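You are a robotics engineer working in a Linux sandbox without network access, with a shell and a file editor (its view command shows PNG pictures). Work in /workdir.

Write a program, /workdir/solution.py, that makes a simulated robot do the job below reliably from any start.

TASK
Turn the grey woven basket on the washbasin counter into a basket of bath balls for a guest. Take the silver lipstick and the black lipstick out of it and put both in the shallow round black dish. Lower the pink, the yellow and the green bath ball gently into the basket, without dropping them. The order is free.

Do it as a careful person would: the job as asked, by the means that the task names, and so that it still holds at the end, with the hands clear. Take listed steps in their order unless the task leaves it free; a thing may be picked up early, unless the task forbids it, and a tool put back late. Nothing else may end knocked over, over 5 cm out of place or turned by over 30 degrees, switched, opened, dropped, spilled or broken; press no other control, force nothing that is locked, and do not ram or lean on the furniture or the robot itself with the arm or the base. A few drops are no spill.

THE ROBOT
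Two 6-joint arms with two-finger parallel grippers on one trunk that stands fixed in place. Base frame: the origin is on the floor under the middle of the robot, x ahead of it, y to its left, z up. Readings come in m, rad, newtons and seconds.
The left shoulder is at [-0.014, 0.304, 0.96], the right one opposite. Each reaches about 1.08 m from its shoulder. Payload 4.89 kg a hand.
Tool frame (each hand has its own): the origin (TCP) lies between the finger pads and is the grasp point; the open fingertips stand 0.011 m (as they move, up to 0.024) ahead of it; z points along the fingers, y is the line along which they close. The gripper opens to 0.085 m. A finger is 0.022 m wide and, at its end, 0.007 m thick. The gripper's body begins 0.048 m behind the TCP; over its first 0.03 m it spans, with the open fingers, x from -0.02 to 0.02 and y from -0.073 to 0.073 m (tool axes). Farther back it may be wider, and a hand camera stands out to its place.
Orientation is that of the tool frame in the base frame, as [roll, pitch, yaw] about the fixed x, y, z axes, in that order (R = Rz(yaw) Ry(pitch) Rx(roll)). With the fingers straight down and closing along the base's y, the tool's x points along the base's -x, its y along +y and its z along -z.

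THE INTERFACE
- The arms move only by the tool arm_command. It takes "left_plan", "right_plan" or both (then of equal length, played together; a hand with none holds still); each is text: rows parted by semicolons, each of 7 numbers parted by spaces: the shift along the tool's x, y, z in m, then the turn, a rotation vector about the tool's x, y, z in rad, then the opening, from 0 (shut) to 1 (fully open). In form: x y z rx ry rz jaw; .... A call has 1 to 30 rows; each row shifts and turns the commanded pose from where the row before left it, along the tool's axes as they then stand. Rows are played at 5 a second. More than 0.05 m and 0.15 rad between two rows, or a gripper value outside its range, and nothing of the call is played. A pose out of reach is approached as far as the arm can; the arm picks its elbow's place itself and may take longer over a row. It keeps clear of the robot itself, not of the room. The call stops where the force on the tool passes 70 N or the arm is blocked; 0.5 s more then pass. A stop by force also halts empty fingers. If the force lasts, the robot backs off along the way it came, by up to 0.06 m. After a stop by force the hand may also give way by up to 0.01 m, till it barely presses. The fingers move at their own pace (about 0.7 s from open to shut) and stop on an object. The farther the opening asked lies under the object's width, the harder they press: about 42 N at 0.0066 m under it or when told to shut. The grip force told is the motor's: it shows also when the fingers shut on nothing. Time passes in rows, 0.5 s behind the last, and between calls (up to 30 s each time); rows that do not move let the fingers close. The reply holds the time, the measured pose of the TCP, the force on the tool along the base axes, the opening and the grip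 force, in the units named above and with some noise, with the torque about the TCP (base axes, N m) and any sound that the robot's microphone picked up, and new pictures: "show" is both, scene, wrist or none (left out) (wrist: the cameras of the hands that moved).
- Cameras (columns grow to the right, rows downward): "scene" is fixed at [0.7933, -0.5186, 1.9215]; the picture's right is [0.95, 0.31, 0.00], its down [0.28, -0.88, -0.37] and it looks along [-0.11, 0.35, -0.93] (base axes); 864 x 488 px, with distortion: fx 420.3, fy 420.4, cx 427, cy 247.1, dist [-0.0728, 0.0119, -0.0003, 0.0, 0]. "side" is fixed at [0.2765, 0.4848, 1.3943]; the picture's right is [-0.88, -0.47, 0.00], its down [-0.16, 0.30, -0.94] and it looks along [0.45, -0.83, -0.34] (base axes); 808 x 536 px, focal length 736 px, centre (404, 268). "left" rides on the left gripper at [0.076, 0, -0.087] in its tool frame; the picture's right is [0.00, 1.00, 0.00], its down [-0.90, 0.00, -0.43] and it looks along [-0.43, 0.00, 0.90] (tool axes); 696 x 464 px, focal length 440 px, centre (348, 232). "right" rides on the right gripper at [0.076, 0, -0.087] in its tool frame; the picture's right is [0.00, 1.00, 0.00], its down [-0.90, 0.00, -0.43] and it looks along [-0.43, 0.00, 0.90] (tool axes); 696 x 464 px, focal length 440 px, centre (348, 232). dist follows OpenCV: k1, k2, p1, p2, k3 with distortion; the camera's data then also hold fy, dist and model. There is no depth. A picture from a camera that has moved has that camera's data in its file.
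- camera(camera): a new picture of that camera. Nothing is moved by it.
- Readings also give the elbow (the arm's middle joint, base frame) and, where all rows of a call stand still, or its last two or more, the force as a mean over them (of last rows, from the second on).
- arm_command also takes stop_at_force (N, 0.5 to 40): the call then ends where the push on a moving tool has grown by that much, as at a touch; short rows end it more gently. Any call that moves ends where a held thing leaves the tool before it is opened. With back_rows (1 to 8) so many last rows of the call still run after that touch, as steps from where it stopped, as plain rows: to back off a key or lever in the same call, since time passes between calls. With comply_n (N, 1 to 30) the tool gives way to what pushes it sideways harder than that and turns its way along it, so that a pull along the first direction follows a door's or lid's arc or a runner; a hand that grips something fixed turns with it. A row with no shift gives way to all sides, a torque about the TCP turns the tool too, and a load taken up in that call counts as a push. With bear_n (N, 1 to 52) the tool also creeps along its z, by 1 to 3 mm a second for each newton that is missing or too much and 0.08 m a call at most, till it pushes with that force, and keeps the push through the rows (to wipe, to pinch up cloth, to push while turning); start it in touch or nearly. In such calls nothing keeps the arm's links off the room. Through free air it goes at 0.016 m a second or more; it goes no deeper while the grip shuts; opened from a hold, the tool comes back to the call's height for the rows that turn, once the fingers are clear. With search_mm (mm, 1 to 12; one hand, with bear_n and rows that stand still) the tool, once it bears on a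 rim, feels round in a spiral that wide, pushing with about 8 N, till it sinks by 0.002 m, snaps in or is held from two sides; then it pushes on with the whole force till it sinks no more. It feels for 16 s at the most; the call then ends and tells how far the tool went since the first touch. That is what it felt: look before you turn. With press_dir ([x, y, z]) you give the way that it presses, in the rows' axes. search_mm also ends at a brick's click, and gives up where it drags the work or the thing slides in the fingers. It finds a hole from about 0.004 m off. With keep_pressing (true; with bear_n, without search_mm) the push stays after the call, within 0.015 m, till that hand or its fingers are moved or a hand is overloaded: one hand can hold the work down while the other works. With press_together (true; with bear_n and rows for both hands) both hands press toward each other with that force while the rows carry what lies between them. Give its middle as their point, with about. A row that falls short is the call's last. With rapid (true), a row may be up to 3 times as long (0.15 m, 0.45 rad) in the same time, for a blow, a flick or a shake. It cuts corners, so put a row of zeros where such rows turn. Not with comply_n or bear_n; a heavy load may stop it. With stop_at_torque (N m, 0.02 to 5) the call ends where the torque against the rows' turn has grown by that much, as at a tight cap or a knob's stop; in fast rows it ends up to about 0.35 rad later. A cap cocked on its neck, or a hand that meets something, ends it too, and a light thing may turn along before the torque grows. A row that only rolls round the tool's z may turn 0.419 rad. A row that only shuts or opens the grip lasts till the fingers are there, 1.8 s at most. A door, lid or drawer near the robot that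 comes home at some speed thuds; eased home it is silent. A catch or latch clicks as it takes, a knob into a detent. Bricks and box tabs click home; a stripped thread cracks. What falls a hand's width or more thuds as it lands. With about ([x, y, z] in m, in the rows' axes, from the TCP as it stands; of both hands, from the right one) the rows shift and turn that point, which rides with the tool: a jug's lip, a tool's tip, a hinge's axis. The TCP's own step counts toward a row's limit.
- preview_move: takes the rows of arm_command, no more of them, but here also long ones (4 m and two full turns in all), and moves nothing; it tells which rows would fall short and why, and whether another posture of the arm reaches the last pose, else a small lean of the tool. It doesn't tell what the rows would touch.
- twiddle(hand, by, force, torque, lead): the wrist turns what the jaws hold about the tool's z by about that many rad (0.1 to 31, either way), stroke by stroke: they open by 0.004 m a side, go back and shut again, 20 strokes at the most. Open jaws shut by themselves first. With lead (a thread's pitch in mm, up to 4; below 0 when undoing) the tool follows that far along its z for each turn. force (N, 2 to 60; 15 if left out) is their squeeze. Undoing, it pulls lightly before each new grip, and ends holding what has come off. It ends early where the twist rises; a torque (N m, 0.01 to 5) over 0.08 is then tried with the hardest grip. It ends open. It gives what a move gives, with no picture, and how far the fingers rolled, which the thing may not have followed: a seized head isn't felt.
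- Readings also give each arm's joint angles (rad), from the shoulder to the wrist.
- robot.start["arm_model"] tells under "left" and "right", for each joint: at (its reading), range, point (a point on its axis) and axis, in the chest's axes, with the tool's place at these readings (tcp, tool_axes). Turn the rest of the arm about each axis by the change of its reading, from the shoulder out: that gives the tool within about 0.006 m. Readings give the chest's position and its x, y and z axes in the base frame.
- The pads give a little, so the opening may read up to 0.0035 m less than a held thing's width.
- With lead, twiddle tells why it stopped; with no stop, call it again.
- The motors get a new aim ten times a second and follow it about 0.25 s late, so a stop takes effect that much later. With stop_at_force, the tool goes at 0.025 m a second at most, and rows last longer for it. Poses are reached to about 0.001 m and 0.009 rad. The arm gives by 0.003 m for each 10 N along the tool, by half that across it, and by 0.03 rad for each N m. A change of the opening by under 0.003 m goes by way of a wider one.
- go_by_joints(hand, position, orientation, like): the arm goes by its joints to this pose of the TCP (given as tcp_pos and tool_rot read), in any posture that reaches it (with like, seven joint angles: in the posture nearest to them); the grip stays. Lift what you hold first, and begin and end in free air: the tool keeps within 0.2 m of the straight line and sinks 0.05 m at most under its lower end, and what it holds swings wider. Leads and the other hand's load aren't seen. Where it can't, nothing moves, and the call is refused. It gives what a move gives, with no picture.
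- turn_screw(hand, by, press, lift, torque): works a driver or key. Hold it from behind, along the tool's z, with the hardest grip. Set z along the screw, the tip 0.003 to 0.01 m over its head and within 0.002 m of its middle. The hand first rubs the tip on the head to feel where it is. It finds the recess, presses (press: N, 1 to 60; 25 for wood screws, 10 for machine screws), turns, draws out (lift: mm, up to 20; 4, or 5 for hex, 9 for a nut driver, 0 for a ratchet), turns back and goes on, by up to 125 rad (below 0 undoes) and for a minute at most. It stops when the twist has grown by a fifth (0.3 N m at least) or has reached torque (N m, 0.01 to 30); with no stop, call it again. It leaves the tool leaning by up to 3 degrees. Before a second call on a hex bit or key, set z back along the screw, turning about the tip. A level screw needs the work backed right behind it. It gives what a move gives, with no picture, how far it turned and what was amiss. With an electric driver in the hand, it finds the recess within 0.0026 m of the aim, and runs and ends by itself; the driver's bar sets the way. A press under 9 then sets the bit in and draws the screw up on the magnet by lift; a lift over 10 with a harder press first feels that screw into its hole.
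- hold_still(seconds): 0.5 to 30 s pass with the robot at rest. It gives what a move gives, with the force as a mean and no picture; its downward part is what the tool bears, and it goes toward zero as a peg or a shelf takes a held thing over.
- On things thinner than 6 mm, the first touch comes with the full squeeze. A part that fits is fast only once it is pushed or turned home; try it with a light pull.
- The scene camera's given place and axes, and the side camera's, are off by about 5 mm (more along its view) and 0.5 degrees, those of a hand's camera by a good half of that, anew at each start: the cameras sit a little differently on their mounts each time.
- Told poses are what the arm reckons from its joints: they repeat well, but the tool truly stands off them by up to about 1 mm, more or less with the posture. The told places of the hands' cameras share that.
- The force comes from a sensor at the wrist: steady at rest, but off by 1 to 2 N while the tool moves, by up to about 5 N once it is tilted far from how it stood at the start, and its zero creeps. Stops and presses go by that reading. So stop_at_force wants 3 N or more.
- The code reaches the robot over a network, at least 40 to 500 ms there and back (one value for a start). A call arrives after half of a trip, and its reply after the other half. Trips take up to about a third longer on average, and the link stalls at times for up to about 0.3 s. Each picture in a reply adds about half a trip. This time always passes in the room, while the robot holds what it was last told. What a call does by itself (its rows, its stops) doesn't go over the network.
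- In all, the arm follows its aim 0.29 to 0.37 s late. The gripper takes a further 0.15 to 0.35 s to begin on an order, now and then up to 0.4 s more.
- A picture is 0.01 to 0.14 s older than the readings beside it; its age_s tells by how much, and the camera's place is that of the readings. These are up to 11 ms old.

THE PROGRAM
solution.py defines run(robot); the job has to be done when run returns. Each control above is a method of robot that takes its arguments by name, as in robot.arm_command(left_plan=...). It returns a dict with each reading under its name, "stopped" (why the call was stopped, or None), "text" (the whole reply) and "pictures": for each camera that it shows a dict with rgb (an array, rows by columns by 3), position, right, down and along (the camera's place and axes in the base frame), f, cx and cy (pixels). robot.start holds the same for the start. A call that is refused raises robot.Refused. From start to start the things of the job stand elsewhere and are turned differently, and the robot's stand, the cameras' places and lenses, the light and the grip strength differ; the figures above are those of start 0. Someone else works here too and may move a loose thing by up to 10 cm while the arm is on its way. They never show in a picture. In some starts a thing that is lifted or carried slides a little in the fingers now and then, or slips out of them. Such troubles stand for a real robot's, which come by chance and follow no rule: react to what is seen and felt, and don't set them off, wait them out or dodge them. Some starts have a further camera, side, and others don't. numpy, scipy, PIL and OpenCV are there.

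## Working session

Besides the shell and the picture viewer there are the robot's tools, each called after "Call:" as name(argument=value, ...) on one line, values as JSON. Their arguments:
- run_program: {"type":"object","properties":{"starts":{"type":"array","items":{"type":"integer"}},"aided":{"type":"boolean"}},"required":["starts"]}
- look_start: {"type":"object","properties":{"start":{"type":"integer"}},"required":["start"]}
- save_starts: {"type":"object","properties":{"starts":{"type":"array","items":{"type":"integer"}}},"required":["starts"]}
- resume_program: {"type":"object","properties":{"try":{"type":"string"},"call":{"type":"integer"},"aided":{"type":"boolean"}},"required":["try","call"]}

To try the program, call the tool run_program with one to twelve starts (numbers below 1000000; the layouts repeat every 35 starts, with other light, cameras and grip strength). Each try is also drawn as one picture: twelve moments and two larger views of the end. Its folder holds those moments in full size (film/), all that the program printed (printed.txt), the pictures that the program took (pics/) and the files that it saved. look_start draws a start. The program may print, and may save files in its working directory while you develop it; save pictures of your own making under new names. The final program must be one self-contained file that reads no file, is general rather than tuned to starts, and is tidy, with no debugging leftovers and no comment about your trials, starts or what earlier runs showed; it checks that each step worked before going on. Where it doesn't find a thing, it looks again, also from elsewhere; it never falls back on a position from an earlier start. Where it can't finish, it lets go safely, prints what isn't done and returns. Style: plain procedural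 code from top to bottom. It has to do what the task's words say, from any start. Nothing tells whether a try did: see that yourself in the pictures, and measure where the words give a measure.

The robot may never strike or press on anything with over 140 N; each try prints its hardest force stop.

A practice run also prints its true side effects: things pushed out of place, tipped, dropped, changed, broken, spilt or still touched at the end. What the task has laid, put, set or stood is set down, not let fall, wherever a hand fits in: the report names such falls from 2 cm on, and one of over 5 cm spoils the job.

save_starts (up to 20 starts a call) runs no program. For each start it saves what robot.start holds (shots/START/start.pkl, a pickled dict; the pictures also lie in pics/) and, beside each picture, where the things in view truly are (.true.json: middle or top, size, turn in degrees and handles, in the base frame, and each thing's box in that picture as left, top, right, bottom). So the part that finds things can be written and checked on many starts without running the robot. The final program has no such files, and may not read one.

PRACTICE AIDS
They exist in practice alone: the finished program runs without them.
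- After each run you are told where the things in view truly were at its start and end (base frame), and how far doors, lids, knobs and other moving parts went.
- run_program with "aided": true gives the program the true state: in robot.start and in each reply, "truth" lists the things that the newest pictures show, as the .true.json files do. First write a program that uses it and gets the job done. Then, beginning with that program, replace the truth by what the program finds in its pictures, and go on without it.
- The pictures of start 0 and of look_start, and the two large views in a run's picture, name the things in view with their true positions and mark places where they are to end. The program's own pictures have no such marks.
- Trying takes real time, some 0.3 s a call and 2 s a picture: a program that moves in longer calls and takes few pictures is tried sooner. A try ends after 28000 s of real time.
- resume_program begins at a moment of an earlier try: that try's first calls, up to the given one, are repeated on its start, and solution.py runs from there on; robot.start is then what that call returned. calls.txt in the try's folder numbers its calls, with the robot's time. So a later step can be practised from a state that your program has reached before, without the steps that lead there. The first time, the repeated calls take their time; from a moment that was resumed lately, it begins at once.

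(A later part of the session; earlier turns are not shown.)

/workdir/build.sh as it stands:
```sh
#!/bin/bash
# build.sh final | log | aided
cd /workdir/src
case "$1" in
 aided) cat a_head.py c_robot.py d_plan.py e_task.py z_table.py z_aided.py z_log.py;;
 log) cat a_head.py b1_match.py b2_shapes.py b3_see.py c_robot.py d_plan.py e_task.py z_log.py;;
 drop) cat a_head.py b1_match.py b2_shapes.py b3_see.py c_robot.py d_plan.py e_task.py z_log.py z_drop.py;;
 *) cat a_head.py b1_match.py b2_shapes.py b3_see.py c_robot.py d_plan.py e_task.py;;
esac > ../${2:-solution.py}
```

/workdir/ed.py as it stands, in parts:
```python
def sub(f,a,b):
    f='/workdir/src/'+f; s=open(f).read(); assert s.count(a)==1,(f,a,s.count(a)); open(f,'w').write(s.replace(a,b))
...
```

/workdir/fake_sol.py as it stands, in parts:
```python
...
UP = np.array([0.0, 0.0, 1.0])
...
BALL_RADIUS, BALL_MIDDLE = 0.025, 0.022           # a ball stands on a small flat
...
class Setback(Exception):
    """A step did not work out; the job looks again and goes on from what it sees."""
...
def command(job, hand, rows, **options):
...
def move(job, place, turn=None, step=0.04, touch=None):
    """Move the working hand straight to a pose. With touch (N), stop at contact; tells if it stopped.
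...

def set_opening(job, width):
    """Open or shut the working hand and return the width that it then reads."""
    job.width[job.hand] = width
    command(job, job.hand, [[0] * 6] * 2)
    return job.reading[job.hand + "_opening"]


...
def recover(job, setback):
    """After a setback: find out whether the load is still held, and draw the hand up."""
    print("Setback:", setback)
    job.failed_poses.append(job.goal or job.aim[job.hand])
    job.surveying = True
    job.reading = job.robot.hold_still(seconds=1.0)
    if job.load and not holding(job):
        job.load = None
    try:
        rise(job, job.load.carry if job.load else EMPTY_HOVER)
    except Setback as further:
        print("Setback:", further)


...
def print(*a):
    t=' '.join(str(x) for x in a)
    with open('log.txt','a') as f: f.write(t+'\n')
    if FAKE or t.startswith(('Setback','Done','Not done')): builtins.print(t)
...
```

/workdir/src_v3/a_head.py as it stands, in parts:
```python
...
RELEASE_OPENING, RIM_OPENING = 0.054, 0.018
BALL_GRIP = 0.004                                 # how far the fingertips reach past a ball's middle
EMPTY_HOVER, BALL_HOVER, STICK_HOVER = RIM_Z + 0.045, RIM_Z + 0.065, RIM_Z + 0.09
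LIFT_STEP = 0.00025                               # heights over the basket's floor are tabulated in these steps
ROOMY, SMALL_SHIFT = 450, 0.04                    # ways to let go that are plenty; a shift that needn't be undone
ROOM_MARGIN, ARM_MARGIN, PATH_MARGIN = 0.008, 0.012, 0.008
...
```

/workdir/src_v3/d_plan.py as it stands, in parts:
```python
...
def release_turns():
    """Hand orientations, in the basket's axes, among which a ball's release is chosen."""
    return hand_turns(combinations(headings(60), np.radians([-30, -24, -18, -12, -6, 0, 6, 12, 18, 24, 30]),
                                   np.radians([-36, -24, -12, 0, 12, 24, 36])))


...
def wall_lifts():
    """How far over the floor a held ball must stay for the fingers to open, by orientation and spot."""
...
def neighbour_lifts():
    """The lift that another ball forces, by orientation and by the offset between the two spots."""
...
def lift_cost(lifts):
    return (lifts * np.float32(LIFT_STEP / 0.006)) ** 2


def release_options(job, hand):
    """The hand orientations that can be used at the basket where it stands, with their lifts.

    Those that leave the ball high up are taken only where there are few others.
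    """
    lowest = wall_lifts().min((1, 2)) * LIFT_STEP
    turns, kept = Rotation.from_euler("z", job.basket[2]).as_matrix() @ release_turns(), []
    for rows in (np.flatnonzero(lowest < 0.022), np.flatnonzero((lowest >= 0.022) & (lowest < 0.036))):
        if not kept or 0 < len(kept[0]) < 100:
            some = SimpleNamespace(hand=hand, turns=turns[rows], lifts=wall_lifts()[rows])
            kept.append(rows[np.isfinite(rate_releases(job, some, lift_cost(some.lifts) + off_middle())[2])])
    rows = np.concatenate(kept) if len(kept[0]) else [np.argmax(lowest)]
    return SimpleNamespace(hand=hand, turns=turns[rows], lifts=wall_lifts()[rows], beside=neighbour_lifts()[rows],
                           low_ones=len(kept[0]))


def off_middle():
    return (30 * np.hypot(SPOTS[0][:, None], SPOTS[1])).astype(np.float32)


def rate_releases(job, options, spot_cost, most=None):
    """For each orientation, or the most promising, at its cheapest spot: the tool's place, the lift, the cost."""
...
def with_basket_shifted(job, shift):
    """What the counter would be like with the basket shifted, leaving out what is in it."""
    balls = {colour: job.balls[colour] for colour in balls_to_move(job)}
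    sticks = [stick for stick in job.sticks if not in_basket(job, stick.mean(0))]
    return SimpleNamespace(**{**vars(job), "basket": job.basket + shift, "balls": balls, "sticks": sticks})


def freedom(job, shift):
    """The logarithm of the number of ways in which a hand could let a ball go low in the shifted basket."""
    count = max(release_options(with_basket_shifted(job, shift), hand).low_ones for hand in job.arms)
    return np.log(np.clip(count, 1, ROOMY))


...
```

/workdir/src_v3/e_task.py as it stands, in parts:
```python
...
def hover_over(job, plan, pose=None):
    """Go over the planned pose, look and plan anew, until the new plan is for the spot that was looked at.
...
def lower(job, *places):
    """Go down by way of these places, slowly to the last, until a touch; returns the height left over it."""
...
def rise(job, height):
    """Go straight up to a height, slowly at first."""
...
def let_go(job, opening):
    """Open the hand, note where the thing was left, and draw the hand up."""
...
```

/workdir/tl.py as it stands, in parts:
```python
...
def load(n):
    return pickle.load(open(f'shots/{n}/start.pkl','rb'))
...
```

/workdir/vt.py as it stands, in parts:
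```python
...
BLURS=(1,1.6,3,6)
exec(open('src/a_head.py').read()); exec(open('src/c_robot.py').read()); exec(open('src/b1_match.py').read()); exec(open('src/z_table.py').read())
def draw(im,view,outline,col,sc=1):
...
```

```bash
cd /workdir; cat > e1.py <<'E'
from ed import *
sub('src/a_head.py','BALL_GRIP = 0.004 ','BALL_GRIP = 0.007 ')
sub('src/d_plan.py','''def release_options(job, hand):
    """The hand orientations that can be used at the basket where it stands, with their lifts.

    Those that leave the ball high up are taken only where there are few others.
    """
    lowest = wall_lifts().min((1, 2)) * LIFT_STEP
    turns, kept = Rotation.from_euler("z", job.basket[2]).as_matrix() @ release_turns(), []
    for rows in (np.flatnonzero(lowest < 0.022), np.flatnonzero((lowest >= 0.022) & (lowest < 0.036))):
        if not kept or 0 < len(kept[0]) < 100:
            some = SimpleNamespace(hand=hand, turns=turns[rows], lifts=wall_lifts()[rows])
            kept.append(rows[np.isfinite(rate_releases(job, some, lift_cost(some.lifts) + off_middle())[2])])
    rows = np.concatenate(kept) if len(kept[0]) else [np.argmax(lowest)]
    return SimpleNamespace(hand=hand, turns=turns[rows], lifts=wall_lifts()[rows], beside=neighbour_lifts()[rows],
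                           low_ones=len(kept[0]))
''','''def releases(job, hand, rows):
    turns = Rotation.from_euler("z", job.basket[2]).as_matrix() @ release_turns()[rows]
    return SimpleNamespace(hand=hand, turns=turns, lifts=wall_lifts()[rows])


def usable_releases(job, hand, low, high):
    """The orientations that a hand can take at the basket where it stands, of those with a least lift in a range."""
    least = wall_lifts().min((1, 2)) * LIFT_STEP
    rows = np.flatnonzero((least >= low) & (least < high))
    cost = rate_releases(job, releases(job, hand, rows), lift_cost(wall_lifts()[rows]) + off_middle())[2]
    return rows[np.isfinite(cost)]


def release_options(job, hand):
    """The usable orientations with their lifts; those that leave the ball high up only where there are few others."""
    low = usable_releases(job, hand, 0, LOW_LIFT)
    rows = low if len(low) >= 100 else np.r_[low, usable_releases(job, hand, LOW_LIFT, HIGH_LIFT), 0]
    options = releases(job, hand, rows)
    options.beside, options.low_ones = neighbour_lifts()[rows], len(low)
    return options
''')
sub('src/d_plan.py','''    count = max(release_options(with_basket_shifted(job, shift), hand).low_ones for hand in job.arms)''',
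'''    count = max(len(usable_releases(with_basket_shifted(job, shift), hand, 0, LOW_LIFT)) for hand in job.arms)''')
sub('src/a_head.py','''ROOMY, SMALL_SHIFT''','''LOW_LIFT, HIGH_LIFT = 0.025, 0.039                # heights of letting go: what counts as low, and the most to plan on
ROOMY, SMALL_SHIFT''')
E
cat ed.py; python3 - <<'E'
from dmap import *
l=wall_lifts().min((1,2))*LIFT_STEP
print(l[0],l.max(),np.argmax(l),[(t,(l<t).sum()) for t in (.005,.01,.015,.022,.036)])
import dmap; dmap.BALL_GRIP=.007; wall_lifts.cache_clear(); l=wall_lifts().min((1,2))*LIFT_STEP
print(l[0],l.max(),np.argmax(l),[(t,(l<t).sum()) for t in (.005,.01,.015,.022,.024,.025,.036,.038,.039)])
E
```

```text
def sub(f,a,b):
    f='/workdir/src/'+f; s=open(f).read(); assert s.count(a)==1,(f,a,s.count(a)); open(f,'w').write(s.replace(a,b))
def cut(f,a,b,new):
    f='/workdir/src/'+f; s=open(f).read(); assert s.count(a)==1,(f,a,s.count(a)); i=s.index(a); j=s.index(b,i+1) if b else len(s); open(f,'w').write(s[:i]+new+s[j:])
0.0605 0.06375 77 [(0.005, np.int64(20)), (0.01, np.int64(72)), (0.015, np.int64(252)), (0.022, np.int64(802)), (0.036, np.int64(2144))]
0.0605 0.06375 77 [(0.005, np.int64(20)), (0.01, np.int64(36)), (0.015, np.int64(128)), (0.022, np.int64(514)), (0.024, np.int64(762)), (0.025, np.int64(802)), (0.036, np.int64(1940)), (0.038, np.int64(2144)), (0.039, np.int64(2248))]
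```

```bash
cd /workdir; sed -i "s#'src/#'#g" e1.py; python3 - <<'E'
s=open('e1.py').read()
s=s.replace('''    low = usable_releases(job, hand, 0, LOW_LIFT)
    rows = low if len(low) >= 100 else np.r_[low, usable_releases(job, hand, LOW_LIFT, HIGH_LIFT), 0]
''','''    rows = low = usable_releases(job, hand, 0, LOW_LIFT)
    if len(low) < 100:
        rows = np.r_[low, usable_releases(job, hand, LOW_LIFT, HIGH_LIFT)]
    if not len(rows):
        rows = [np.argmax(wall_lifts().min((1, 2)))]
''')
s+='''
cut('e_task.py','def holding(job):','def let_go(','\'\'def opening_read(job):
    return job.reading[job.hand + "_opening"]


def holding(job):
    return abs(opening_read(job) - job.load.width) < 0.008


def at_fingertips(job, grasp):
    """Whether a ball just gripped reads narrow, or narrows during a short lift; then it is back on the counter."""
    gripped = opening_read(job)
    if gripped < 2 * BALL_RADIUS - 0.0024:
        return True
    move(job, grasp.place + 0.01 * UP, step=0.004)
    if opening_read(job) > gripped - 0.001:
        return False
    lower(job, grasp.place)
    return True


def pick_up(job, plan):
    """Grip a thing and lift it. A ball that sits at the very fingertips is first gripped anew, deeper."""
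    grasp = hover_over(job, lambda: plan(job))
    if lower(job, grasp.place + 0.004 * UP, grasp.place) > 0.002:
        raise Setback("the fingers met something on the way down")
    job.load = grasp.load
    set_opening(job, 0.0)
    if job.load.colour and holding(job) and at_fingertips(job, grasp):
        set_opening(job, grasp.opening)
        move(job, grasp.place + 0.003 * grasp.turn[:, 2], step=0.002, touch=3)
        set_opening(job, 0.0)
    if not holding(job):
        job.load = None
        set_opening(job, grasp.opening)
        raise Setback("the grip missed")
    job.sticks = [stick for stick in job.sticks if stick is not job.load.source]
    job.balls.pop(job.load.colour, None)
    rise(job, job.load.carry)


\'\'\')
'''
s=s.replace("""'def let_go(',''def""","""'def let_go(','''def""").replace("""'def let_go(','''''def""","""'def let_go(','''def""")
open('e1.py','w').write(s)
E
grep -n "cut(" e1.py; python3 e1.py; diff -r src src_v3 | head -120; grep -n '_opening"\]' src/*.py
```

```text
46:cut('e_task.py','def holding(job):','def let_go(','''def opening_read(job):
diff -r src/a_head.py src_v3/a_head.py
61c61
< BALL_GRIP = 0.007                                 # how far the fingertips reach past a ball's middle
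---
> BALL_GRIP = 0.004                                 # how far the fingertips reach past a ball's middle
64d63
< LOW_LIFT, HIGH_LIFT = 0.025, 0.039                # heights of letting go: what counts as low, and the most to plan on
diff -r src/d_plan.py src_v3/d_plan.py
184,196d183
< def releases(job, hand, rows):
<     turns = Rotation.from_euler("z", job.basket[2]).as_matrix() @ release_turns()[rows]
<     return SimpleNamespace(hand=hand, turns=turns, lifts=wall_lifts()[rows])
< 
< 
< def usable_releases(job, hand, low, high):
<     """The orientations that a hand can take at the basket where it stands, of those with a least lift in a range."""
<     least = wall_lifts().min((1, 2)) * LIFT_STEP
<     rows = np.flatnonzero((least >= low) & (least < high))
<     cost = rate_releases(job, releases(job, hand, rows), lift_cost(wall_lifts()[rows]) + off_middle())[2]
<     return rows[np.isfinite(cost)]
< 
< 
198,206c185,197
<     """The usable orientations with their lifts; those that leave the ball high up only where there are few others."""
<     rows = low = usable_releases(job, hand, 0, LOW_LIFT)
<     if len(low) < 100:
<         rows = np.r_[low, usable_releases(job, hand, LOW_LIFT, HIGH_LIFT)]
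<     if not len(rows):
<         rows = [np.argmax(wall_lifts().min((1, 2)))]
<     options = releases(job, hand, rows)
<     options.beside, options.low_ones = neighbour_lifts()[rows], len(low)
<     return options
---
>     """The hand orientations that can be used at the basket where it stands, with their lifts.
> 
>     Those that leave the ball high up are taken only where there are few others.
>     """
>     lowest = wall_lifts().min((1, 2)) * LIFT_STEP
>     turns, kept = Rotation.from_euler("z", job.basket[2]).as_matrix() @ release_turns(), []
>     for rows in (np.flatnonzero(lowest < 0.022), np.flatnonzero((lowest >= 0.022) & (lowest < 0.036))):
>         if not kept or 0 < len(kept[0]) < 100:
>             some = SimpleNamespace(hand=hand, turns=turns[rows], lifts=wall_lifts()[rows])
>             kept.append(rows[np.isfinite(rate_releases(job, some, lift_cost(some.lifts) + off_middle())[2])])
>     rows = np.concatenate(kept) if len(kept[0]) else [np.argmax(lowest)]
>     return SimpleNamespace(hand=hand, turns=turns[rows], lifts=wall_lifts()[rows], beside=neighbour_lifts()[rows],
>                            low_ones=len(kept[0]))
351c342
<     count = max(len(usable_releases(with_basket_shifted(job, shift), hand, 0, LOW_LIFT)) for hand in job.arms)
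---
>     count = max(release_options(with_basket_shifted(job, shift), hand).low_ones for hand in job.arms)
diff -r src/e_task.py src_v3/e_task.py
102,105d101
< def opening_read(job):
<     return job.reading[job.hand + "_opening"]
< 
< 
107,119c103
<     return abs(opening_read(job) - job.load.width) < 0.008
< 
< 
< def at_fingertips(job, grasp):
<     """Whether a ball just gripped reads narrow, or narrows during a short lift; then it is back on the counter."""
<     gripped = opening_read(job)
<     if gripped < 2 * BALL_RADIUS - 0.0024:
<         return True
<     move(job, grasp.place + 0.01 * UP, step=0.004)
<     if opening_read(job) > gripped - 0.001:
<         return False
<     lower(job, grasp.place)
<     return True
---
>     return abs(job.reading[job.hand + "_opening"] - job.load.width) < 0.008
123c107
<     """Grip a thing and lift it. A ball that sits at the very fingertips is first gripped anew, deeper."""
---
>     """Grip a thing and lift it. A ball that reads narrow is held above its middle, and is gripped anew."""
128,129c112
<     set_opening(job, 0.0)
<     if job.load.colour and holding(job) and at_fingertips(job, grasp):
---
>     if 0.04 < set_opening(job, 0.0) < 2 * BALL_RADIUS - 0.0024 and job.load.colour:
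src/b3_see.py:308:    width = job.reading[job.hand + "_opening"]
src/c_robot.py:282:    return job.reading[job.hand + "_opening"]
src/c_robot.py:288:    width = job.reading[hand + "_opening"] if job.load else job.width[hand]
src/e_task.py:103:    return job.reading[job.hand + "_opening"]
```

```bash
cd /workdir; cat > e1.py <<'E'
from ed import *
sub('e_task.py','''def opening_read(job):
    return job.reading[job.hand + "_opening"]


''','')
sub('c_robot.py','''def set_opening(job, width):''','''def opening_read(job):
    return job.reading[job.hand + "_opening"]


def set_opening(job, width):''')
sub('c_robot.py','''    command(job, job.hand, [[0] * 6] * 2)
    return job.reading[job.hand + "_opening"]''','''    command(job, job.hand, [[0] * 6] * 2)
    return opening_read(job)''')
sub('c_robot.py','''job.reading[hand + "_opening"] if job.load''','''opening_read(job) if job.load''')
sub('b3_see.py','''width = job.reading[job.hand + "_opening"]''','''width = opening_read(job)''')
sub('e_task.py','''    if job.load and not holding(job):
        job.load = None
''','''    if job.load and not holding(job):
        print("Setback: the hand has lost what it held")
        job.load = None
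''')
E
python3 e1.py; sed -n 296,336p src/b3_see.py; ./build.sh aided fake_sol.py; (python3 fake.py $(seq 0 2 34) > /tmp/fa.txt &  python3 fake.py $(seq 1 2 33) > /tmp/fb.txt; wait); cat /tmp/fa.txt /tmp/fb.txt | sort -n | cut -c1-170
```

```text
    job.sticks = kept
    for stick in fallen + good(upright_sticks(job, view)) if "lipstick" in missing(job) else []:
        if "lipstick" in missing(job) and not any(touching(stick, other) for other in job.sticks):
            job.sticks.append(stick)
    if "lipstick" not in missing(job):
        job.sightings = []


def look(job):
    """Take a picture with the working hand, and bring what is known of the things up to date."""
    view = read_view(job.robot.camera(camera=job.hand)["pictures"][job.hand], job.mountings[job.hand])
    place, turn = measured_pose(job.reading, job.hand)
    width = opening_read(job)
    finger = finger_points(round(width, 3))
    pad = combinations([-0.011, 0.011], [width / 2], [tip_ahead(width), -0.035])
    for side in (1, -1):
        hide(view, place + np.vstack([finger[finger[:, 1] > 0], pad]) * (1, side, 1) @ turn.T)
    if job.load:
        hide(view, sphere_rims(view, place + job.load.spheres[:, :3] @ turn.T, job.load.spheres[0, 3] + 0.004))
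    if job.doubt:
        see_counter(job, view)
    view.open_to = lambda points: past_basket(job, view, points)
    ground = ground_spots(job, view, COUNTER_Z, 8)
    colours = sample(view.colour, pixels(view, ground[view.open_to(ground)]))
    if len(colours) > 150:
        job.whites[job.hand].append(np.percentile(colours, 60, axis=0))
    whites = np.array(job.whites[job.hand] or [np.percentile(view.colour, 60, axis=(0, 1))])
    view.white = np.median(whites - whites[:, 1:2], 0) + whites[-1, 1]
    for see in (see_basket, see_dish, see_balls, see_sticks):
        see(job, view)
    if job.basket_home is None and sticks_in_basket(job):
        job.basket_home = job.basket


def first_look(job):
    """Calibrate the hand cameras and find the counter, with any camera that shows it."""
    job.mountings = {hand: camera_mounting(job.robot.start, hand) for hand in job.arms}
    for camera in 2 * [name for name in ("scene", "side", "right", "left") if name in job.robot.start["pictures"]]:
        job.counter = find_counter(read_view(job.robot.camera(camera=camera)["pictures"][camera]))
        if job.counter is not None:
            return
0 cpu 17 sim 171 {'right'} falls [0, 0, 0, 8, 14] [] Done: the lipsticks are in the dish, the balls in the basket.
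1 cpu 17 sim 169 {'right'} falls [0, 0, 0, 8, 14] [] Done: the lipsticks are in the dish, the balls in the basket.
2 cpu 15 sim 174 {'right'} falls [0, 0, 0, 8, 14] [] Done: the lipsticks are in the dish, the balls in the basket.
3 cpu 19 sim 224 {'right'} falls [0, 0, 0, 0, 11, 9] [] Done: the lipsticks are in the dish, the balls in the basket.
4 cpu 17 sim 179 {'right'} falls [0, 0, 0, 9, 14] [] Done: the lipsticks are in the dish, the balls in the basket.
5 cpu 13 sim 169 {'right'} falls [0, 0, 0, 8, 13] [] Done: the lipsticks are in the dish, the balls in the basket.
6 cpu 12 sim 168 {'right'} falls [0, 0, 0, 8, 14] [] Done: the lipsticks are in the dish, the balls in the basket.
7 cpu 13 sim 159 {'right'} falls [0, 0, 0, 9, 14] [] Done: the lipsticks are in the dish, the balls in the basket.
8 cpu 13 sim 167 {'right'} falls [0, 0, 0, 8, 14] [] Done: the lipsticks are in the dish, the balls in the basket.
9 cpu 13 sim 170 {'right'} falls [0, 0, 0, 8, 14] [] Done: the lipsticks are in the dish, the balls in the basket.
10 cpu 11 sim 193 {'right'} falls [0, 0, 0, 0, 9, 14] [] Done: the lipsticks are in the dish, the balls in the basket.
11 cpu 13 sim 166 {'right'} falls [0, 0, 0, 8, 14] [] Done: the lipsticks are in the dish, the balls in the basket.
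12 cpu 13 sim 164 {'right'} falls [0, 0, 0, 8, 14] [] Done: the lipsticks are in the dish, the balls in the basket.
13 cpu 12 sim 166 {'right'} falls [0, 0, 0, 8, 14] [] Done: the lipsticks are in the dish, the balls in the basket.
14 cpu 14 sim 167 {'right'} falls [0, 0, 0, 8, 14] [] Done: the lipsticks are in the dish, the balls in the basket.
15 cpu 14 sim 175 {'right'} falls [0, 0, 0, 9, 14] [] Done: the lipsticks are in the dish, the balls in the basket.
16 cpu 15 sim 170 {'right'} falls [0, 0, 0, 8, 14] [] Done: the lipsticks are in the dish, the balls in the basket.
17 cpu 15 sim 171 {'right'} falls [0, 0, 0, 8, 14] [] Done: the lipsticks are in the dish, the balls in the basket.
18 cpu 14 sim 168 {'right'} falls [0, 0, 0, 8, 14] [] Done: the lipsticks are in the dish, the balls in the basket.
19 cpu 15 sim 168 {'right'} falls [0, 0, 0, 8, 14] [] Done: the lipsticks are in the dish, the balls in the basket.
20 cpu 13 sim 172 {'right'} falls [0, 0, 0, 9, 14] [] Done: the lipsticks are in the dish, the balls in the basket.
21 cpu 15 sim 173 {'right'} falls [0, 0, 0, 8, 14] [] Done: the lipsticks are in the dish, the balls in the basket.
22 cpu 14 sim 179 {'right'} falls [0, 0, 0, 8, 14] [] Done: the lipsticks are in the dish, the balls in the basket.
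23 cpu 13 sim 161 {'right'} falls [0, 0, 0, 8, 14] [] Done: the lipsticks are in the dish, the balls in the basket.
24 cpu 14 sim 181 {'right'} falls [0, 0, 0, 8, 14] [] Done: the lipsticks are in the dish, the balls in the basket.
25 cpu 13 sim 176 {'right'} falls [0, 0, 0, 8, 14] [] Done: the lipsticks are in the dish, the balls in the basket.
26 cpu 14 sim 173 {'right'} falls [0, 0, 0, 0, 8] [] Done: the lipsticks are in the dish, the balls in the basket.
27 cpu 13 sim 162 {'right'} falls [0, 0, 0, 9, 14] [] Done: the lipsticks are in the dish, the balls in the basket.
28 cpu 32 sim 267 {'left', 'right'} falls [0, 0, 0, 20, 23, 14] [] Done: the lipsticks are in the dish, the balls in the basket.
29 cpu 13 sim 168 {'right'} falls [0, 0, 0, 8, 14] [] Done: the lipsticks are in the dish, the balls in the basket.
30 cpu 15 sim 161 {'right'} falls [0, 0, 0, 8, 14] [] Done: the lipsticks are in the dish, the balls in the basket.
31 cpu 13 sim 197 {'right'} falls [0, 0, 0, 0, 8, 14] [] Done: the lipsticks are in the dish, the balls in the basket.
32 cpu 15 sim 168 {'right'} falls [0, 0, 0, 8, 14] [] Done: the lipsticks are in the dish, the balls in the basket.
33 cpu 24 sim 249 {'right'} falls [0, 0, 0, 0, 11, 8] [] Done: the lipsticks are in the dish, the balls in the basket.
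34 cpu 14 sim 166 {'right'} falls [0, 0, 0, 8, 14] [] Done: the lipsticks are in the dish, the balls in the basket.
```

```bash
cd /workdir; ./build.sh log
```

```text
(no output)
```

Call:
run_program(starts=[7011,3503,3533,3563,3598,64,89,3510], aided=true)

```text
start 7011: the program ran to its end; ended at 284 s after 133 calls; force stops 0; side effects: none; picture: runs/036_start7011/film.png
truly, at the start (base frame, m): lipstick middle [0.808, -0.287, 0.887], turned 39.0 degrees; ring dish middle [0.92, -0.437, 0.912], turned -135.0 degrees; lipstick middle [0.855, -0.311, 0.887], turned 39.0 degrees; bath fizzer middle [0.742, -0.105, 0.874], turned 143.0 degrees; woven basket middle [0.809, -0.314, 0.894], turned 29.0 degrees; bath fizzer middle [0.683, -0.158, 0.874], turned -147.0 degrees; bath fizzer middle [0.665, -0.262, 0.874], turned -125.0 degrees; basin tap lever middle [0.707, -0.698, 0.953], turned to -0.0 degrees (shut 0.0, open 25.0); basin tap heat collar middle [0.72, -0.711, 0.936], turned to 0.0 degrees (shut 45.0, open -45.0); soap dispenser pump middle [0.907, -0.566, 1.029], slid to -0.0 (shut 0.0, open 0.014); lipstick cap middle [0.808, -0.287, 0.904], turned 39.0 degrees; worn soap middle [0.782, -0.619, 0.883], turned -123.0 degrees; lipstick cap middle [0.855, -0.311, 0.904], turned 39.0 degrees
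truly, at the end (base frame, m): lipstick middle [0.902, -0.439, 0.888], turned -119.0 degrees; ring dish middle [0.92, -0.437, 0.912], turned -135.0 degrees; lipstick middle [0.937, -0.412, 0.888], turned -1.0 degrees; bath fizzer middle [0.814, -0.278, 0.878], turned 51.0 degrees; woven basket middle [0.808, -0.31, 0.894], turned 30.0 degrees; bath fizzer middle [0.797, -0.335, 0.878], turned -172.0 degrees; bath fizzer middle [0.847, -0.318, 0.878], turned -160.0 degrees; basin tap lever middle [0.707, -0.698, 0.953], turned to -0.0 degrees (shut 0.0, open 25.0); basin tap heat collar middle [0.72, -0.711, 0.936], turned to 0.0 degrees (shut 45.0, open -45.0); soap dispenser pump middle [0.907, -0.566, 1.029], slid to -0.0 (shut 0.0, open 0.014); worn soap middle [0.782, -0.619, 0.883], turned -123.0 degrees
truly, parts that move: basin tap lever turns from 0 (shut) to 25 (open) degrees: -0 at the start, -0 to -0 on the way, -0 at the end; basin tap heat collar turns from 45 (shut) to -45 (open) degrees: 0 at the start, 0 to 0 on the way, 0 at the end; soap dispenser pump slides from 0 (shut) to 14 (open) mm: -0 at the start, -0 to -0 on the way, -0 at the end; spray trigger turns from 0 (shut) to 22 (open) degrees: -0 at the start, -0 to -0 on the way, -0 at the end; first aid tin lid turns from 0 (shut) to 100 (open) degrees: -0 at the start, -0 to -0 on the way, -0 at the end
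Done: the lipsticks are in the dish, the balls in the basket.

start 3503: the program ran to its end; ended at 403 s after 195 calls; force stops 0; side effects: none; picture: runs/036_start3503/film.png
truly, at the start (base frame, m): lipstick middle [0.824, 0.048, 0.887], turned -80.0 degrees; ring dish middle [0.96, 0.041, 0.912], turned -90.0 degrees; bath fizzer middle [0.676, 0.064, 0.874], turned -130.0 degrees; woven basket middle [0.8, 0.06, 0.894], turned -90.0 degrees; bath fizzer middle [0.592, 0.08, 0.874], turned -103.0 degrees; bath fizzer middle [0.638, -0.011, 0.874], turned -5.0 degrees; room spray bottle middle [0.654, 0.233, 1.179], turned -160.0 degrees; green purge knob middle [0.589, 0.456, 1.352], turned to 0.0 degrees (shut 0.0, open 90.0); heater stop valve middle [0.638, 0.421, 1.378], turned to 90.0 degrees (shut 0.0, open 90.0); scent refill box middle [0.715, 0.228, 1.169], turned -84.0 degrees; candle glass middle [0.648, 0.358, 1.117], turned -90.0 degrees; first aid tin lid middle [0.612, 0.468, 1.155], turned to -0.0 degrees (shut 0.0, open 100.0); first aid tin middle [0.612, 0.468, 1.111], turned -90.0 degrees
truly, at the end (base frame, m): lipstick middle [0.921, 0.089, 0.888], turned -56.0 degrees; ring dish middle [0.933, 0.07, 0.912], turned -91.0 degrees; bath fizzer middle [0.794, 0.021, 0.878], turned -147.0 degrees; woven basket middle [0.771, 0.042, 0.894], turned -90.0 degrees; bath fizzer middle [0.746, 0.008, 0.878], turned -149.0 degrees; bath fizzer middle [0.751, 0.067, 0.878], turned 97.0 degrees; room spray bottle middle [0.654, 0.233, 1.179], turned -160.0 degrees; green purge knob middle [0.589, 0.456, 1.352], turned to 0.0 degrees (shut 0.0, open 90.0); heater stop valve middle [0.638, 0.421, 1.378], turned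 to 90.0 degrees (shut 0.0, open 90.0); scent refill box middle [0.715, 0.228, 1.169], turned -84.0 degrees; candle glass middle [0.648, 0.358, 1.117], turned -90.0 degrees; first aid tin lid middle [0.612, 0.468, 1.155], turned to -0.0 degrees (shut 0.0, open 100.0); first aid tin middle [0.612, 0.468, 1.111], turned -90.0 degrees
truly, parts that move: green purge knob turns from 0 (shut) to 90 (open) degrees: 0 at the start, 0 to 0 on the way, 0 at the end; heater stop valve turns from 0 (shut) to 90 (open) degrees: 90 at the start, 90 to 90 on the way, 90 at the end; first aid tin lid turns from 0 (shut) to 100 (open) degrees: -0 at the start, -0 to -0 on the way, -0 at the end; soap dispenser pump slides from 0 (shut) to 14 (open) mm: -0 at the start, -0 to -0 on the way, -0 at the end
Setback: the things are not where they were
Setback: the things are not where they were
Done: the lipsticks are in the dish, the balls in the basket.

start 3533: the program ran to its end; ended at 360 s after 174 calls; force stops 0; side effects: none; picture: runs/036_start3533/film.png
truly, at the start (base frame, m): lipstick middle [0.864, 0.023, 0.887], turned 27.0 degrees; ring dish middle [1.01, -0.009, 0.912], turned -90.0 degrees; lipstick middle [0.906, -0.01, 0.887], turned 27.0 degrees; bath fizzer middle [0.667, 0.116, 0.874], turned 58.0 degrees; woven basket middle [0.86, -0.003, 0.894], turned 17.0 degrees; bath fizzer middle [0.669, 0.029, 0.874], turned -9.0 degrees; bath fizzer middle [0.677, -0.041, 0.874], turned 88.0 degrees; first aid tin middle [0.662, 0.418, 1.111], turned -90.0 degrees; candle glass middle [0.698, 0.308, 1.117], turned -90.0 degrees; first aid tin lid middle [0.662, 0.418, 1.155], turned to -0.0 degrees (shut 0.0, open 100.0); room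 spray bottle middle [0.704, 0.183, 1.179], turned -160.0 degrees; toothpaste box middle [0.684, 0.514, 1.13], turned -87.0 degrees; eucalyptus lotion bottle middle [0.765, 0.402, 1.159], turned -70.0 degrees; scent refill box middle [0.765, 0.178, 1.169], turned -84.0 degrees; eucalyptus lotion bottle cap middle [0.765, 0.402, 1.237], turned -70.0 degrees; heater stop valve middle [0.688, 0.371, 1.378], turned to 90.0 degrees (shut 0.0, open 90.0)
truly, at the end (base frame, m): lipstick middle [1.003, 0.008, 0.888], turned -25.0 degrees; ring dish middle [1.01, -0.009, 0.912], turned -90.0 degrees; bath fizzer middle [0.869, 0.025, 0.878], turned -52.0 degrees; woven basket middle [0.861, -0.003, 0.894], turned 19.0 degrees; bath fizzer middle [0.821, 0.01, 0.878], turned 31.0 degrees; bath fizzer middle [0.836, -0.039, 0.878], turned 120.0 degrees; first aid tin middle [0.662, 0.418, 1.111], turned -90.0 degrees; candle glass middle [0.698, 0.308, 1.117], turned -90.0 degrees; first aid tin lid middle [0.662, 0.418, 1.155], turned to -0.0 degrees (shut 0.0, open 100.0); room spray bottle middle [0.704, 0.183, 1.179], turned -160.0 degrees; toothpaste box middle [0.684, 0.514, 1.13], turned -87.0 degrees; eucalyptus lotion bottle middle [0.765, 0.402, 1.159], turned -70.0 degrees; scent refill box middle [0.765, 0.178, 1.169], turned -84.0 degrees; eucalyptus lotion bottle cap middle [0.765, 0.402, 1.237], turned -70.0 degrees; heater stop valve middle [0.688, 0.371, 1.378], turned to 90.0 degrees (shut 0.0, open 90.0)
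truly, parts that move: first aid tin lid turns from 0 (shut) to 100 (open) degrees: -0 at the start, -0 to -0 on the way, -0 at the end; heater stop valve turns from 0 (shut) to 90 (open) degrees: 90 at the start, 90 to 90 on the way, 90 at the end; soap dispenser pump slides from 0 (shut) to 14 (open) mm: -0 at the start, -0 to -0 on the way, -0 at the end
Done: the lipsticks are in the dish, the balls in the basket.

start 3563: the program ran to its end; ended at 459 s after 226 calls; force stops 0; side effects: none; picture: runs/036_start3563/film.png
truly, at the start (base frame, m): lipstick middle [0.824, 0.248, 0.887], turned -80.0 degrees; ring dish middle [0.96, 0.241, 0.912], turned -90.0 degrees; lipstick middle [0.78, 0.218, 0.887], turned -80.0 degrees; bath fizzer middle [0.634, 0.364, 0.874], turned -73.0 degrees; woven basket middle [0.8, 0.26, 0.894], turned -90.0 degrees; bath fizzer middle [0.668, 0.28, 0.874], turned -80.0 degrees; bath fizzer middle [0.689, 0.184, 0.874], turned -16.0 degrees; room spray bottle middle [0.654, 0.433, 1.179], turned -160.0 degrees; scent refill box middle [0.715, 0.428, 1.169], turned -84.0 degrees; green purge knob middle [0.589, 0.656, 1.352], turned to 0.0 degrees (shut 0.0, open 90.0); candle glass middle [0.648, 0.558, 1.117], turned -90.0 degrees; first aid tin lid middle [0.612, 0.668, 1.155], turned to -0.0 degrees (shut 0.0, open 100.0); first aid tin middle [0.612, 0.668, 1.111], turned -90.0 degrees; eucalyptus lotion bottle middle [0.715, 0.652, 1.159], turned -70.0 degrees
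truly, at the end (base frame, m): lipstick middle [0.94, 0.224, 0.888], turned -79.0 degrees; ring dish middle [0.96, 0.241, 0.912], turned -90.0 degrees; lipstick middle [0.949, 0.265, 0.888], turned -120.0 degrees; bath fizzer middle [0.822, 0.282, 0.878], turned -13.0 degrees; woven basket middle [0.798, 0.263, 0.894], turned -87.0 degrees; bath fizzer middle [0.778, 0.231, 0.878], turned -86.0 degrees; bath fizzer middle [0.771, 0.297, 0.878], turned 39.0 degrees; room spray bottle middle [0.654, 0.433, 1.179], turned -160.0 degrees; scent refill box middle [0.715, 0.428, 1.169], turned -84.0 degrees; green purge knob middle [0.589, 0.656, 1.352], turned to 0.0 degrees (shut 0.0, open 90.0); candle glass middle [0.648, 0.558, 1.117], turned -90.0 degrees; first aid tin lid middle [0.612, 0.668, 1.155], turned to -0.0 degrees (shut 0.0, open 100.0); first aid tin middle [0.612, 0.668, 1.111], turned -90.0 degrees; eucalyptus lotion bottle middle [0.715, 0.652, 1.159], turned -70.0 degrees
truly, parts that move: green purge knob turns from 0 (shut) to 90 (open) degrees: 0 at the start, 0 to 0 on the way, 0 at the end; first aid tin lid turns from 0 (shut) to 100 (open) degrees: -0 at the start, -0 to -0 on the way, -0 at the end; soap dispenser pump slides from 0 (shut) to 14 (open) mm: -0 at the start, -0 to -0 on the way, -0 at the end
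Done: the lipsticks are in the dish, the balls in the basket.

start 3598: the program ran to its end; ended at 466 s after 213 calls; force stops 0; side effects: none; picture: runs/036_start3598/film.png
truly, at the start (base frame, m): lipstick middle [0.824, 0.248, 0.887], turned -80.0 degrees; ring dish middle [0.96, 0.241, 0.912], turned -90.0 degrees; bath fizzer middle [0.634, 0.364, 0.874], turned -73.0 degrees; woven basket middle [0.8, 0.26, 0.894], turned -90.0 degrees; bath fizzer middle [0.668, 0.28, 0.874], turned -80.0 degrees; bath fizzer middle [0.689, 0.184, 0.874], turned -16.0 degrees; spray trigger middle [0.645, 0.458, 1.238], turned to -0.0 degrees (shut 0.0, open 22.0); room spray bottle middle [0.654, 0.433, 1.179], turned -160.0 degrees; scent refill box middle [0.715, 0.428, 1.169], turned -84.0 degrees; heater stop valve middle [0.638, 0.621, 1.378], turned to 90.0 degrees (shut 0.0, open 90.0); candle glass middle [0.648, 0.558, 1.117], turned -90.0 degrees; first aid tin lid middle [0.612, 0.668, 1.155], turned to -0.0 degrees (shut 0.0, open 100.0); first aid tin middle [0.612, 0.668, 1.111], turned -90.0 degrees; eucalyptus lotion bottle cap middle [0.715, 0.652, 1.237], turned -70.0 degrees; eucalyptus lotion bottle middle [0.715, 0.652, 1.159], turned -70.0 degrees
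truly, at the end (base frame, m): lipstick middle [0.94, 0.258, 0.888], turned -68.0 degrees; ring dish middle [0.96, 0.241, 0.912], turned -90.0 degrees; lipstick middle [0.946, 0.22, 0.888], turned -130.0 degrees; bath fizzer middle [0.826, 0.275, 0.887], turned -133.0 degrees; woven basket middle [0.798, 0.258, 0.894], turned -89.0 degrees; bath fizzer middle [0.777, 0.231, 0.878], turned -104.0 degrees; bath fizzer middle [0.775, 0.294, 0.878], turned -44.0 degrees; spray trigger middle [0.645, 0.458, 1.238], turned to -0.0 degrees (shut 0.0, open 22.0); room spray bottle middle [0.654, 0.433, 1.179], turned -160.0 degrees; scent refill box middle [0.715, 0.428, 1.169], turned -84.0 degrees; heater stop valve middle [0.638, 0.621, 1.378], turned to 90.0 degrees (shut 0.0, open 90.0); candle glass middle [0.648, 0.558, 1.117], turned -90.0 degrees; first aid tin lid middle [0.612, 0.668, 1.155], turned to -0.0 degrees (shut 0.0, open 100.0); first aid tin middle [0.612, 0.668, 1.111], turned -90.0 degrees; eucalyptus lotion bottle cap middle [0.715, 0.652, 1.237], turned -70.0 degrees; eucalyptus lotion bottle middle [0.715, 0.652, 1.159], turned -70.0 degrees
truly, parts that move: spray trigger turns from 0 (shut) to 22 (open) degrees: -0 at the start, -0 to -0 on the way, -0 at the end; heater stop valve turns from 0 (shut) to 90 (open) degrees: 90 at the start, 90 to 90 on the way, 90 at the end; first aid tin lid turns from 0 (shut) to 100 (open) degrees: -0 at the start, -0 to -0 on the way, -0 at the end; soap dispenser pump slides from 0 (shut) to 14 (open) mm: -0 at the start, -0 to -0 on the way, -0 at the end
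Setback: the fingers met something on the way down
Done: the lipsticks are in the dish, the balls in the basket.

start 64: the program ran to its end; ended at 289 s after 142 calls; force stops 0; side effects: none; picture: runs/036_start64/film.png
truly, at the start (base frame, m): lipstick middle [0.793, -0.372, 0.887], turned -125.0 degrees; ring dish middle [0.885, -0.473, 0.912], turned -135.0 degrees; bath fizzer middle [0.709, -0.138, 0.874], turned 85.0 degrees; woven basket middle [0.785, -0.346, 0.894], turned -135.0 degrees; bath fizzer middle [0.679, -0.212, 0.874], turned -135.0 degrees; bath fizzer middle [0.729, -0.261, 0.874], turned -64.0 degrees; spray trigger middle [0.815, -0.096, 1.238], turned to -0.0 degrees (shut 0.0, open 22.0); room spray bottle middle [0.804, -0.121, 1.179], turned 155.0 degrees
truly, at the end (base frame, m): lipstick middle [0.898, -0.456, 0.888], turned -130.0 degrees; ring dish middle [0.885, -0.473, 0.912], turned -135.0 degrees; lipstick middle [0.859, -0.463, 0.888], turned -10.0 degrees; bath fizzer middle [0.782, -0.384, 0.888], turned -31.0 degrees; woven basket middle [0.782, -0.343, 0.894], turned -136.0 degrees; bath fizzer middle [0.741, -0.346, 0.878], turned -148.0 degrees; bath fizzer middle [0.802, -0.338, 0.878], turned -56.0 degrees; spray trigger middle [0.815, -0.096, 1.238], turned to -0.0 degrees (shut 0.0, open 22.0); room spray bottle middle [0.804, -0.121, 1.179], turned 155.0 degrees
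truly, parts that move: spray trigger turns from 0 (shut) to 22 (open) degrees: -0 at the start, -0 to -0 on the way, -0 at the end; soap dispenser pump slides from 0 (shut) to 14 (open) mm: -0 at the start, -0 to -0 on the way, -0 at the end; first aid tin lid turns from 0 (shut) to 100 (open) degrees: -0 at the start, -0 to -0 on the way, -0 at the end
Setback: the fingers met something in the basket
Done: the lipsticks are in the dish, the balls in the basket.

start 89: the program ran to its end; ended at 306 s after 151 calls; force stops 0; side effects: none; picture: runs/036_start89/film.png
truly, at the start (base frame, m): lipstick middle [0.795, -0.279, 0.887], turned 44.0 degrees; ring dish middle [0.92, -0.437, 0.912], turned -135.0 degrees; lipstick middle [0.844, -0.299, 0.887], turned 44.0 degrees; bath fizzer middle [0.627, -0.209, 0.874], turned 54.0 degrees; woven basket middle [0.798, -0.306, 0.894], turned 34.0 degrees; bath fizzer middle [0.738, -0.107, 0.874], turned 117.0 degrees; bath fizzer middle [0.686, -0.247, 0.874], turned -135.0 degrees
truly, at the end (base frame, m): lipstick middle [0.9, -0.439, 0.888], turned -116.0 degrees; ring dish middle [0.92, -0.437, 0.912], turned -135.0 degrees; lipstick middle [0.94, -0.427, 0.888], turned -6.0 degrees; bath fizzer middle [0.759, -0.304, 0.878], turned 26.0 degrees; woven basket middle [0.799, -0.308, 0.894], turned 34.0 degrees; bath fizzer middle [0.794, -0.341, 0.878], turned -161.0 degrees; bath fizzer middle [0.806, -0.286, 0.878], turned -51.0 degrees
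truly, parts that move: spray trigger turns from 0 (shut) to 22 (open) degrees: -0 at the start, -0 to -0 on the way, -0 at the end; soap dispenser pump slides from 0 (shut) to 14 (open) mm: -0 at the start, -0 to -0 on the way, -0 at the end; left vanity door turns from 0 (shut) to 88 (open) degrees: 0 at the start, 0 to 0 on the way, 0 at the end; first aid tin lid turns from 0 (shut) to 100 (open) degrees: -0 at the start, -0 to -0 on the way, -0 at the end
Setback: the grip missed
Done: the lipsticks are in the dish, the balls in the basket.

start 3510: the program ran to its end; ended at 319 s after 152 calls; force stops 0; side effects: none; picture: runs/036_start3510/film.png
truly, at the start (base frame, m): lipstick middle [0.874, -0.102, 0.887], turned -80.0 degrees; ring dish middle [1.01, -0.109, 0.912], turned -90.0 degrees; lipstick middle [0.83, -0.132, 0.887], turned -80.0 degrees; bath fizzer middle [0.735, 0.018, 0.874], turned 42.0 degrees; woven basket middle [0.85, -0.09, 0.894], turned -90.0 degrees; bath fizzer middle [0.74, -0.063, 0.874], turned 13.0 degrees; bath fizzer middle [0.658, -0.105, 0.874], turned 117.0 degrees; first aid tin middle [0.662, 0.318, 1.111], turned -90.0 degrees; first aid tin lid middle [0.662, 0.318, 1.155], turned to -0.0 degrees (shut 0.0, open 100.0); candle glass middle [0.698, 0.208, 1.117], turned -90.0 degrees; toothpaste box middle [0.684, 0.414, 1.13], turned -87.0 degrees; green purge knob middle [0.639, 0.306, 1.352], turned to 0.0 degrees (shut 0.0, open 90.0); eucalyptus lotion bottle middle [0.765, 0.302, 1.159], turned -70.0 degrees; room spray bottle middle [0.704, 0.083, 1.179], turned -160.0 degrees; spray trigger middle [0.695, 0.108, 1.238], turned to -0.0 degrees (shut 0.0, open 22.0); eucalyptus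 lotion bottle cap middle [0.765, 0.302, 1.237], turned -70.0 degrees
truly, at the end (base frame, m): lipstick middle [0.993, -0.1, 0.888], turned -65.0 degrees; ring dish middle [1.01, -0.109, 0.912], turned -90.0 degrees; lipstick middle [1.022, -0.09, 0.888], turned -89.0 degrees; bath fizzer middle [0.825, -0.11, 0.878], turned -56.0 degrees; woven basket middle [0.848, -0.091, 0.894], turned -90.0 degrees; bath fizzer middle [0.873, -0.125, 0.878], turned -19.0 degrees; bath fizzer middle [0.868, -0.075, 0.878], turned -174.0 degrees; first aid tin middle [0.662, 0.318, 1.111], turned -90.0 degrees; first aid tin lid middle [0.662, 0.318, 1.155], turned to -0.0 degrees (shut 0.0, open 100.0); candle glass middle [0.698, 0.208, 1.117], turned -90.0 degrees; toothpaste box middle [0.684, 0.414, 1.13], turned -87.0 degrees; green purge knob middle [0.639, 0.306, 1.352], turned to 0.0 degrees (shut 0.0, open 90.0); eucalyptus lotion bottle middle [0.765, 0.302, 1.159], turned -70.0 degrees; room spray bottle middle [0.704, 0.083, 1.179], turned -160.0 degrees; spray trigger middle [0.695, 0.108, 1.238], turned to -0.0 degrees (shut 0.0, open 22.0); eucalyptus lotion bottle cap middle [0.765, 0.302, 1.237], turned -70.0 degrees
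truly, parts that move: first aid tin lid turns from 0 (shut) to 100 (open) degrees: -0 at the start, -0 to -0 on the way, -0 at the end; green purge knob turns from 0 (shut) to 90 (open) degrees: 0 at the start, 0 to 0 on the way, 0 at the end; spray trigger turns from 0 (shut) to 22 (open) degrees: -0 at the start, -0 to -0 on the way, -0 at the end; soap dispenser pump slides from 0 (shut) to 14 (open) mm: -0 at the start, -0 to -0 on the way, -0 at the end
Done: the lipsticks are in the dish, the balls in the basket.
```

```bash
cd /workdir; python3 t_hold.py | grep '036\|^ball\|^stick'; python3 t_hold2.py | grep 036; for s in 7011 3503 3533 3563 3598 64 89 3510; do echo == $s; grep -h 'basket_place\|Setback\|^== put_ball\|^== make_room\|^== shift' runs/036_start$s/log.txt | awk '/basket_place/{last=$0;next} {if(last&&prev~/put_ball/)print "     ",last; last=""; print; prev=$0} END{if(last)print "     ",last}' | cut -c1-120; done
```

```text
ball 191 first [47.6 48.  48.8 49.5 49.9 50.7 51.3] drop [0.  0.  0.4 1.1 2.6 2.8] held s [14. 16. 22.]
stick 143 first [20.3 20.3 20.7 20.8 20.8 20.9 20.9] drop [0.  0.  0.  0.  0.  0.4] held s [13. 16. 20.]
== 7011
== put_ball
          basket_place right [ 0.8101 -0.3141  0.8902] lean 0 cost 0.03 lift 0.0  0.2s
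== make_room 
== make_room 
== put_ball
          basket_place right [ 0.8112 -0.2873  0.9054] lean 12 cost 7.60 lift 15.5  0.2s
== put_ball
          basket_place right [ 0.8108 -0.2873  0.9054] lean 12 cost 7.51 lift 15.5  0.2s
== 3503
== shift_basket 
== put_ball
          basket_place right [0.7764 0.0483 0.8902] lean 0 cost 0.03 lift 0.0  0.1s
== make_room 
== make_room 
== put_ball
          basket_place right [0.76   0.0557 0.899 ] lean 18 cost 12.20 lift 9.5  0.2s
Setback: the things are not where they were
== put_ball
          basket_place right [0.7869 0.0363 0.9016] lean 17 cost 11.29 lift 12.0  0.2s
Setback: the things are not where they were
== put_ball
          basket_place right [0.791  0.0274 0.9071] lean 17 cost 9.51 lift 17.5  0.1s
== put_ball
          basket_place right [0.7912 0.0258 0.9071] lean 17 cost 8.65 lift 17.5  0.1s
== 3533
== shift_basket 
== put_ball
          basket_place right [ 0.822  -0.0288  0.8902] lean 0 cost 0.03 lift 0.0  0.2s
== make_room 
== make_room 
== put_ball
          basket_place right [ 0.8074 -0.0247  0.9016] lean 17 cost 10.65 lift 12.0  0.2s
== make_room 
== put_ball
          basket_place right [ 0.8278 -0.0194  0.9002] lean 18 cost 4.48 lift 10.8  0.1s
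== shift_basket 
== 3563
== shift_basket 
== put_ball
          basket_place left [0.8007 0.2633 0.9099] lean 27 cost 14.23 lift 21.2  0.2s
== make_room 
== make_room 
== put_ball
          basket_place left [0.7812 0.2464 0.9059] lean 22 cost 26.36 lift 16.8  0.2s
== shift_basket 
== shift_basket 
== make_room 
== make_room 
== put_ball
          basket_place right [0.6849 0.2218 0.9049] lean 12 cost 7.57 lift 15.0  0.1s
== shift_basket 
== 3598
== shift_basket 
== put_ball
          basket_place left [0.8009 0.265  0.9099] lean 27 cost 14.08 lift 21.2  0.1s
== shift_basket 
== make_room 
Setback: the fingers met something on the way down
== put_ball
          basket_place right [0.7588 0.2295 0.9177] lean 36 cost 39.79 lift 30.2  0.2s
== shift_basket 
== make_room 
== put_ball
          basket_place left [0.707  0.235  0.9119] lean 25 cost 16.05 lift 23.0  0.2s
== shift_basket 
== 64
== put_ball
          basket_place right [ 0.7826 -0.346   0.8902] lean 0 cost 0.03 lift 0.0  0.2s
== make_room 
== make_room 
== make_room 
Setback: the fingers met something in the basket
== put_ball
          basket_place right [ 0.7791 -0.3671  0.923 ] lean 13 cost 31.66 lift 33.2  0.2s
== put_ball
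          basket_place right [ 0.7785 -0.3689  0.923 ] lean 13 cost 31.25 lift 33.2  0.2s
== 89
== put_ball
          basket_place right [ 0.7959 -0.3041  0.8902] lean 0 cost 0.03 lift 0.0  0.2s
== make_room 
== make_room 
== put_ball
          basket_place right [ 0.7983 -0.3302  0.9054] lean 12 cost 7.60 lift 15.5  0.2s
Setback: the grip missed
== put_ball
          basket_place right [ 0.7977 -0.3302  0.9054] lean 12 cost 7.51 lift 15.5  0.2s
== 3510
== put_ball
          basket_place right [ 0.8508 -0.0901  0.8902] lean 0 cost 0.03 lift 0.0  0.3s
== make_room 
== make_room 
== put_ball
          basket_place right [ 0.8284 -0.103   0.9049] lean 12 cost 7.21 lift 15.0  0.3s
== put_ball
          basket_place right [ 0.8279 -0.1037  0.9049] lean 12 cost 7.09 lift 15.0  0.2s
```

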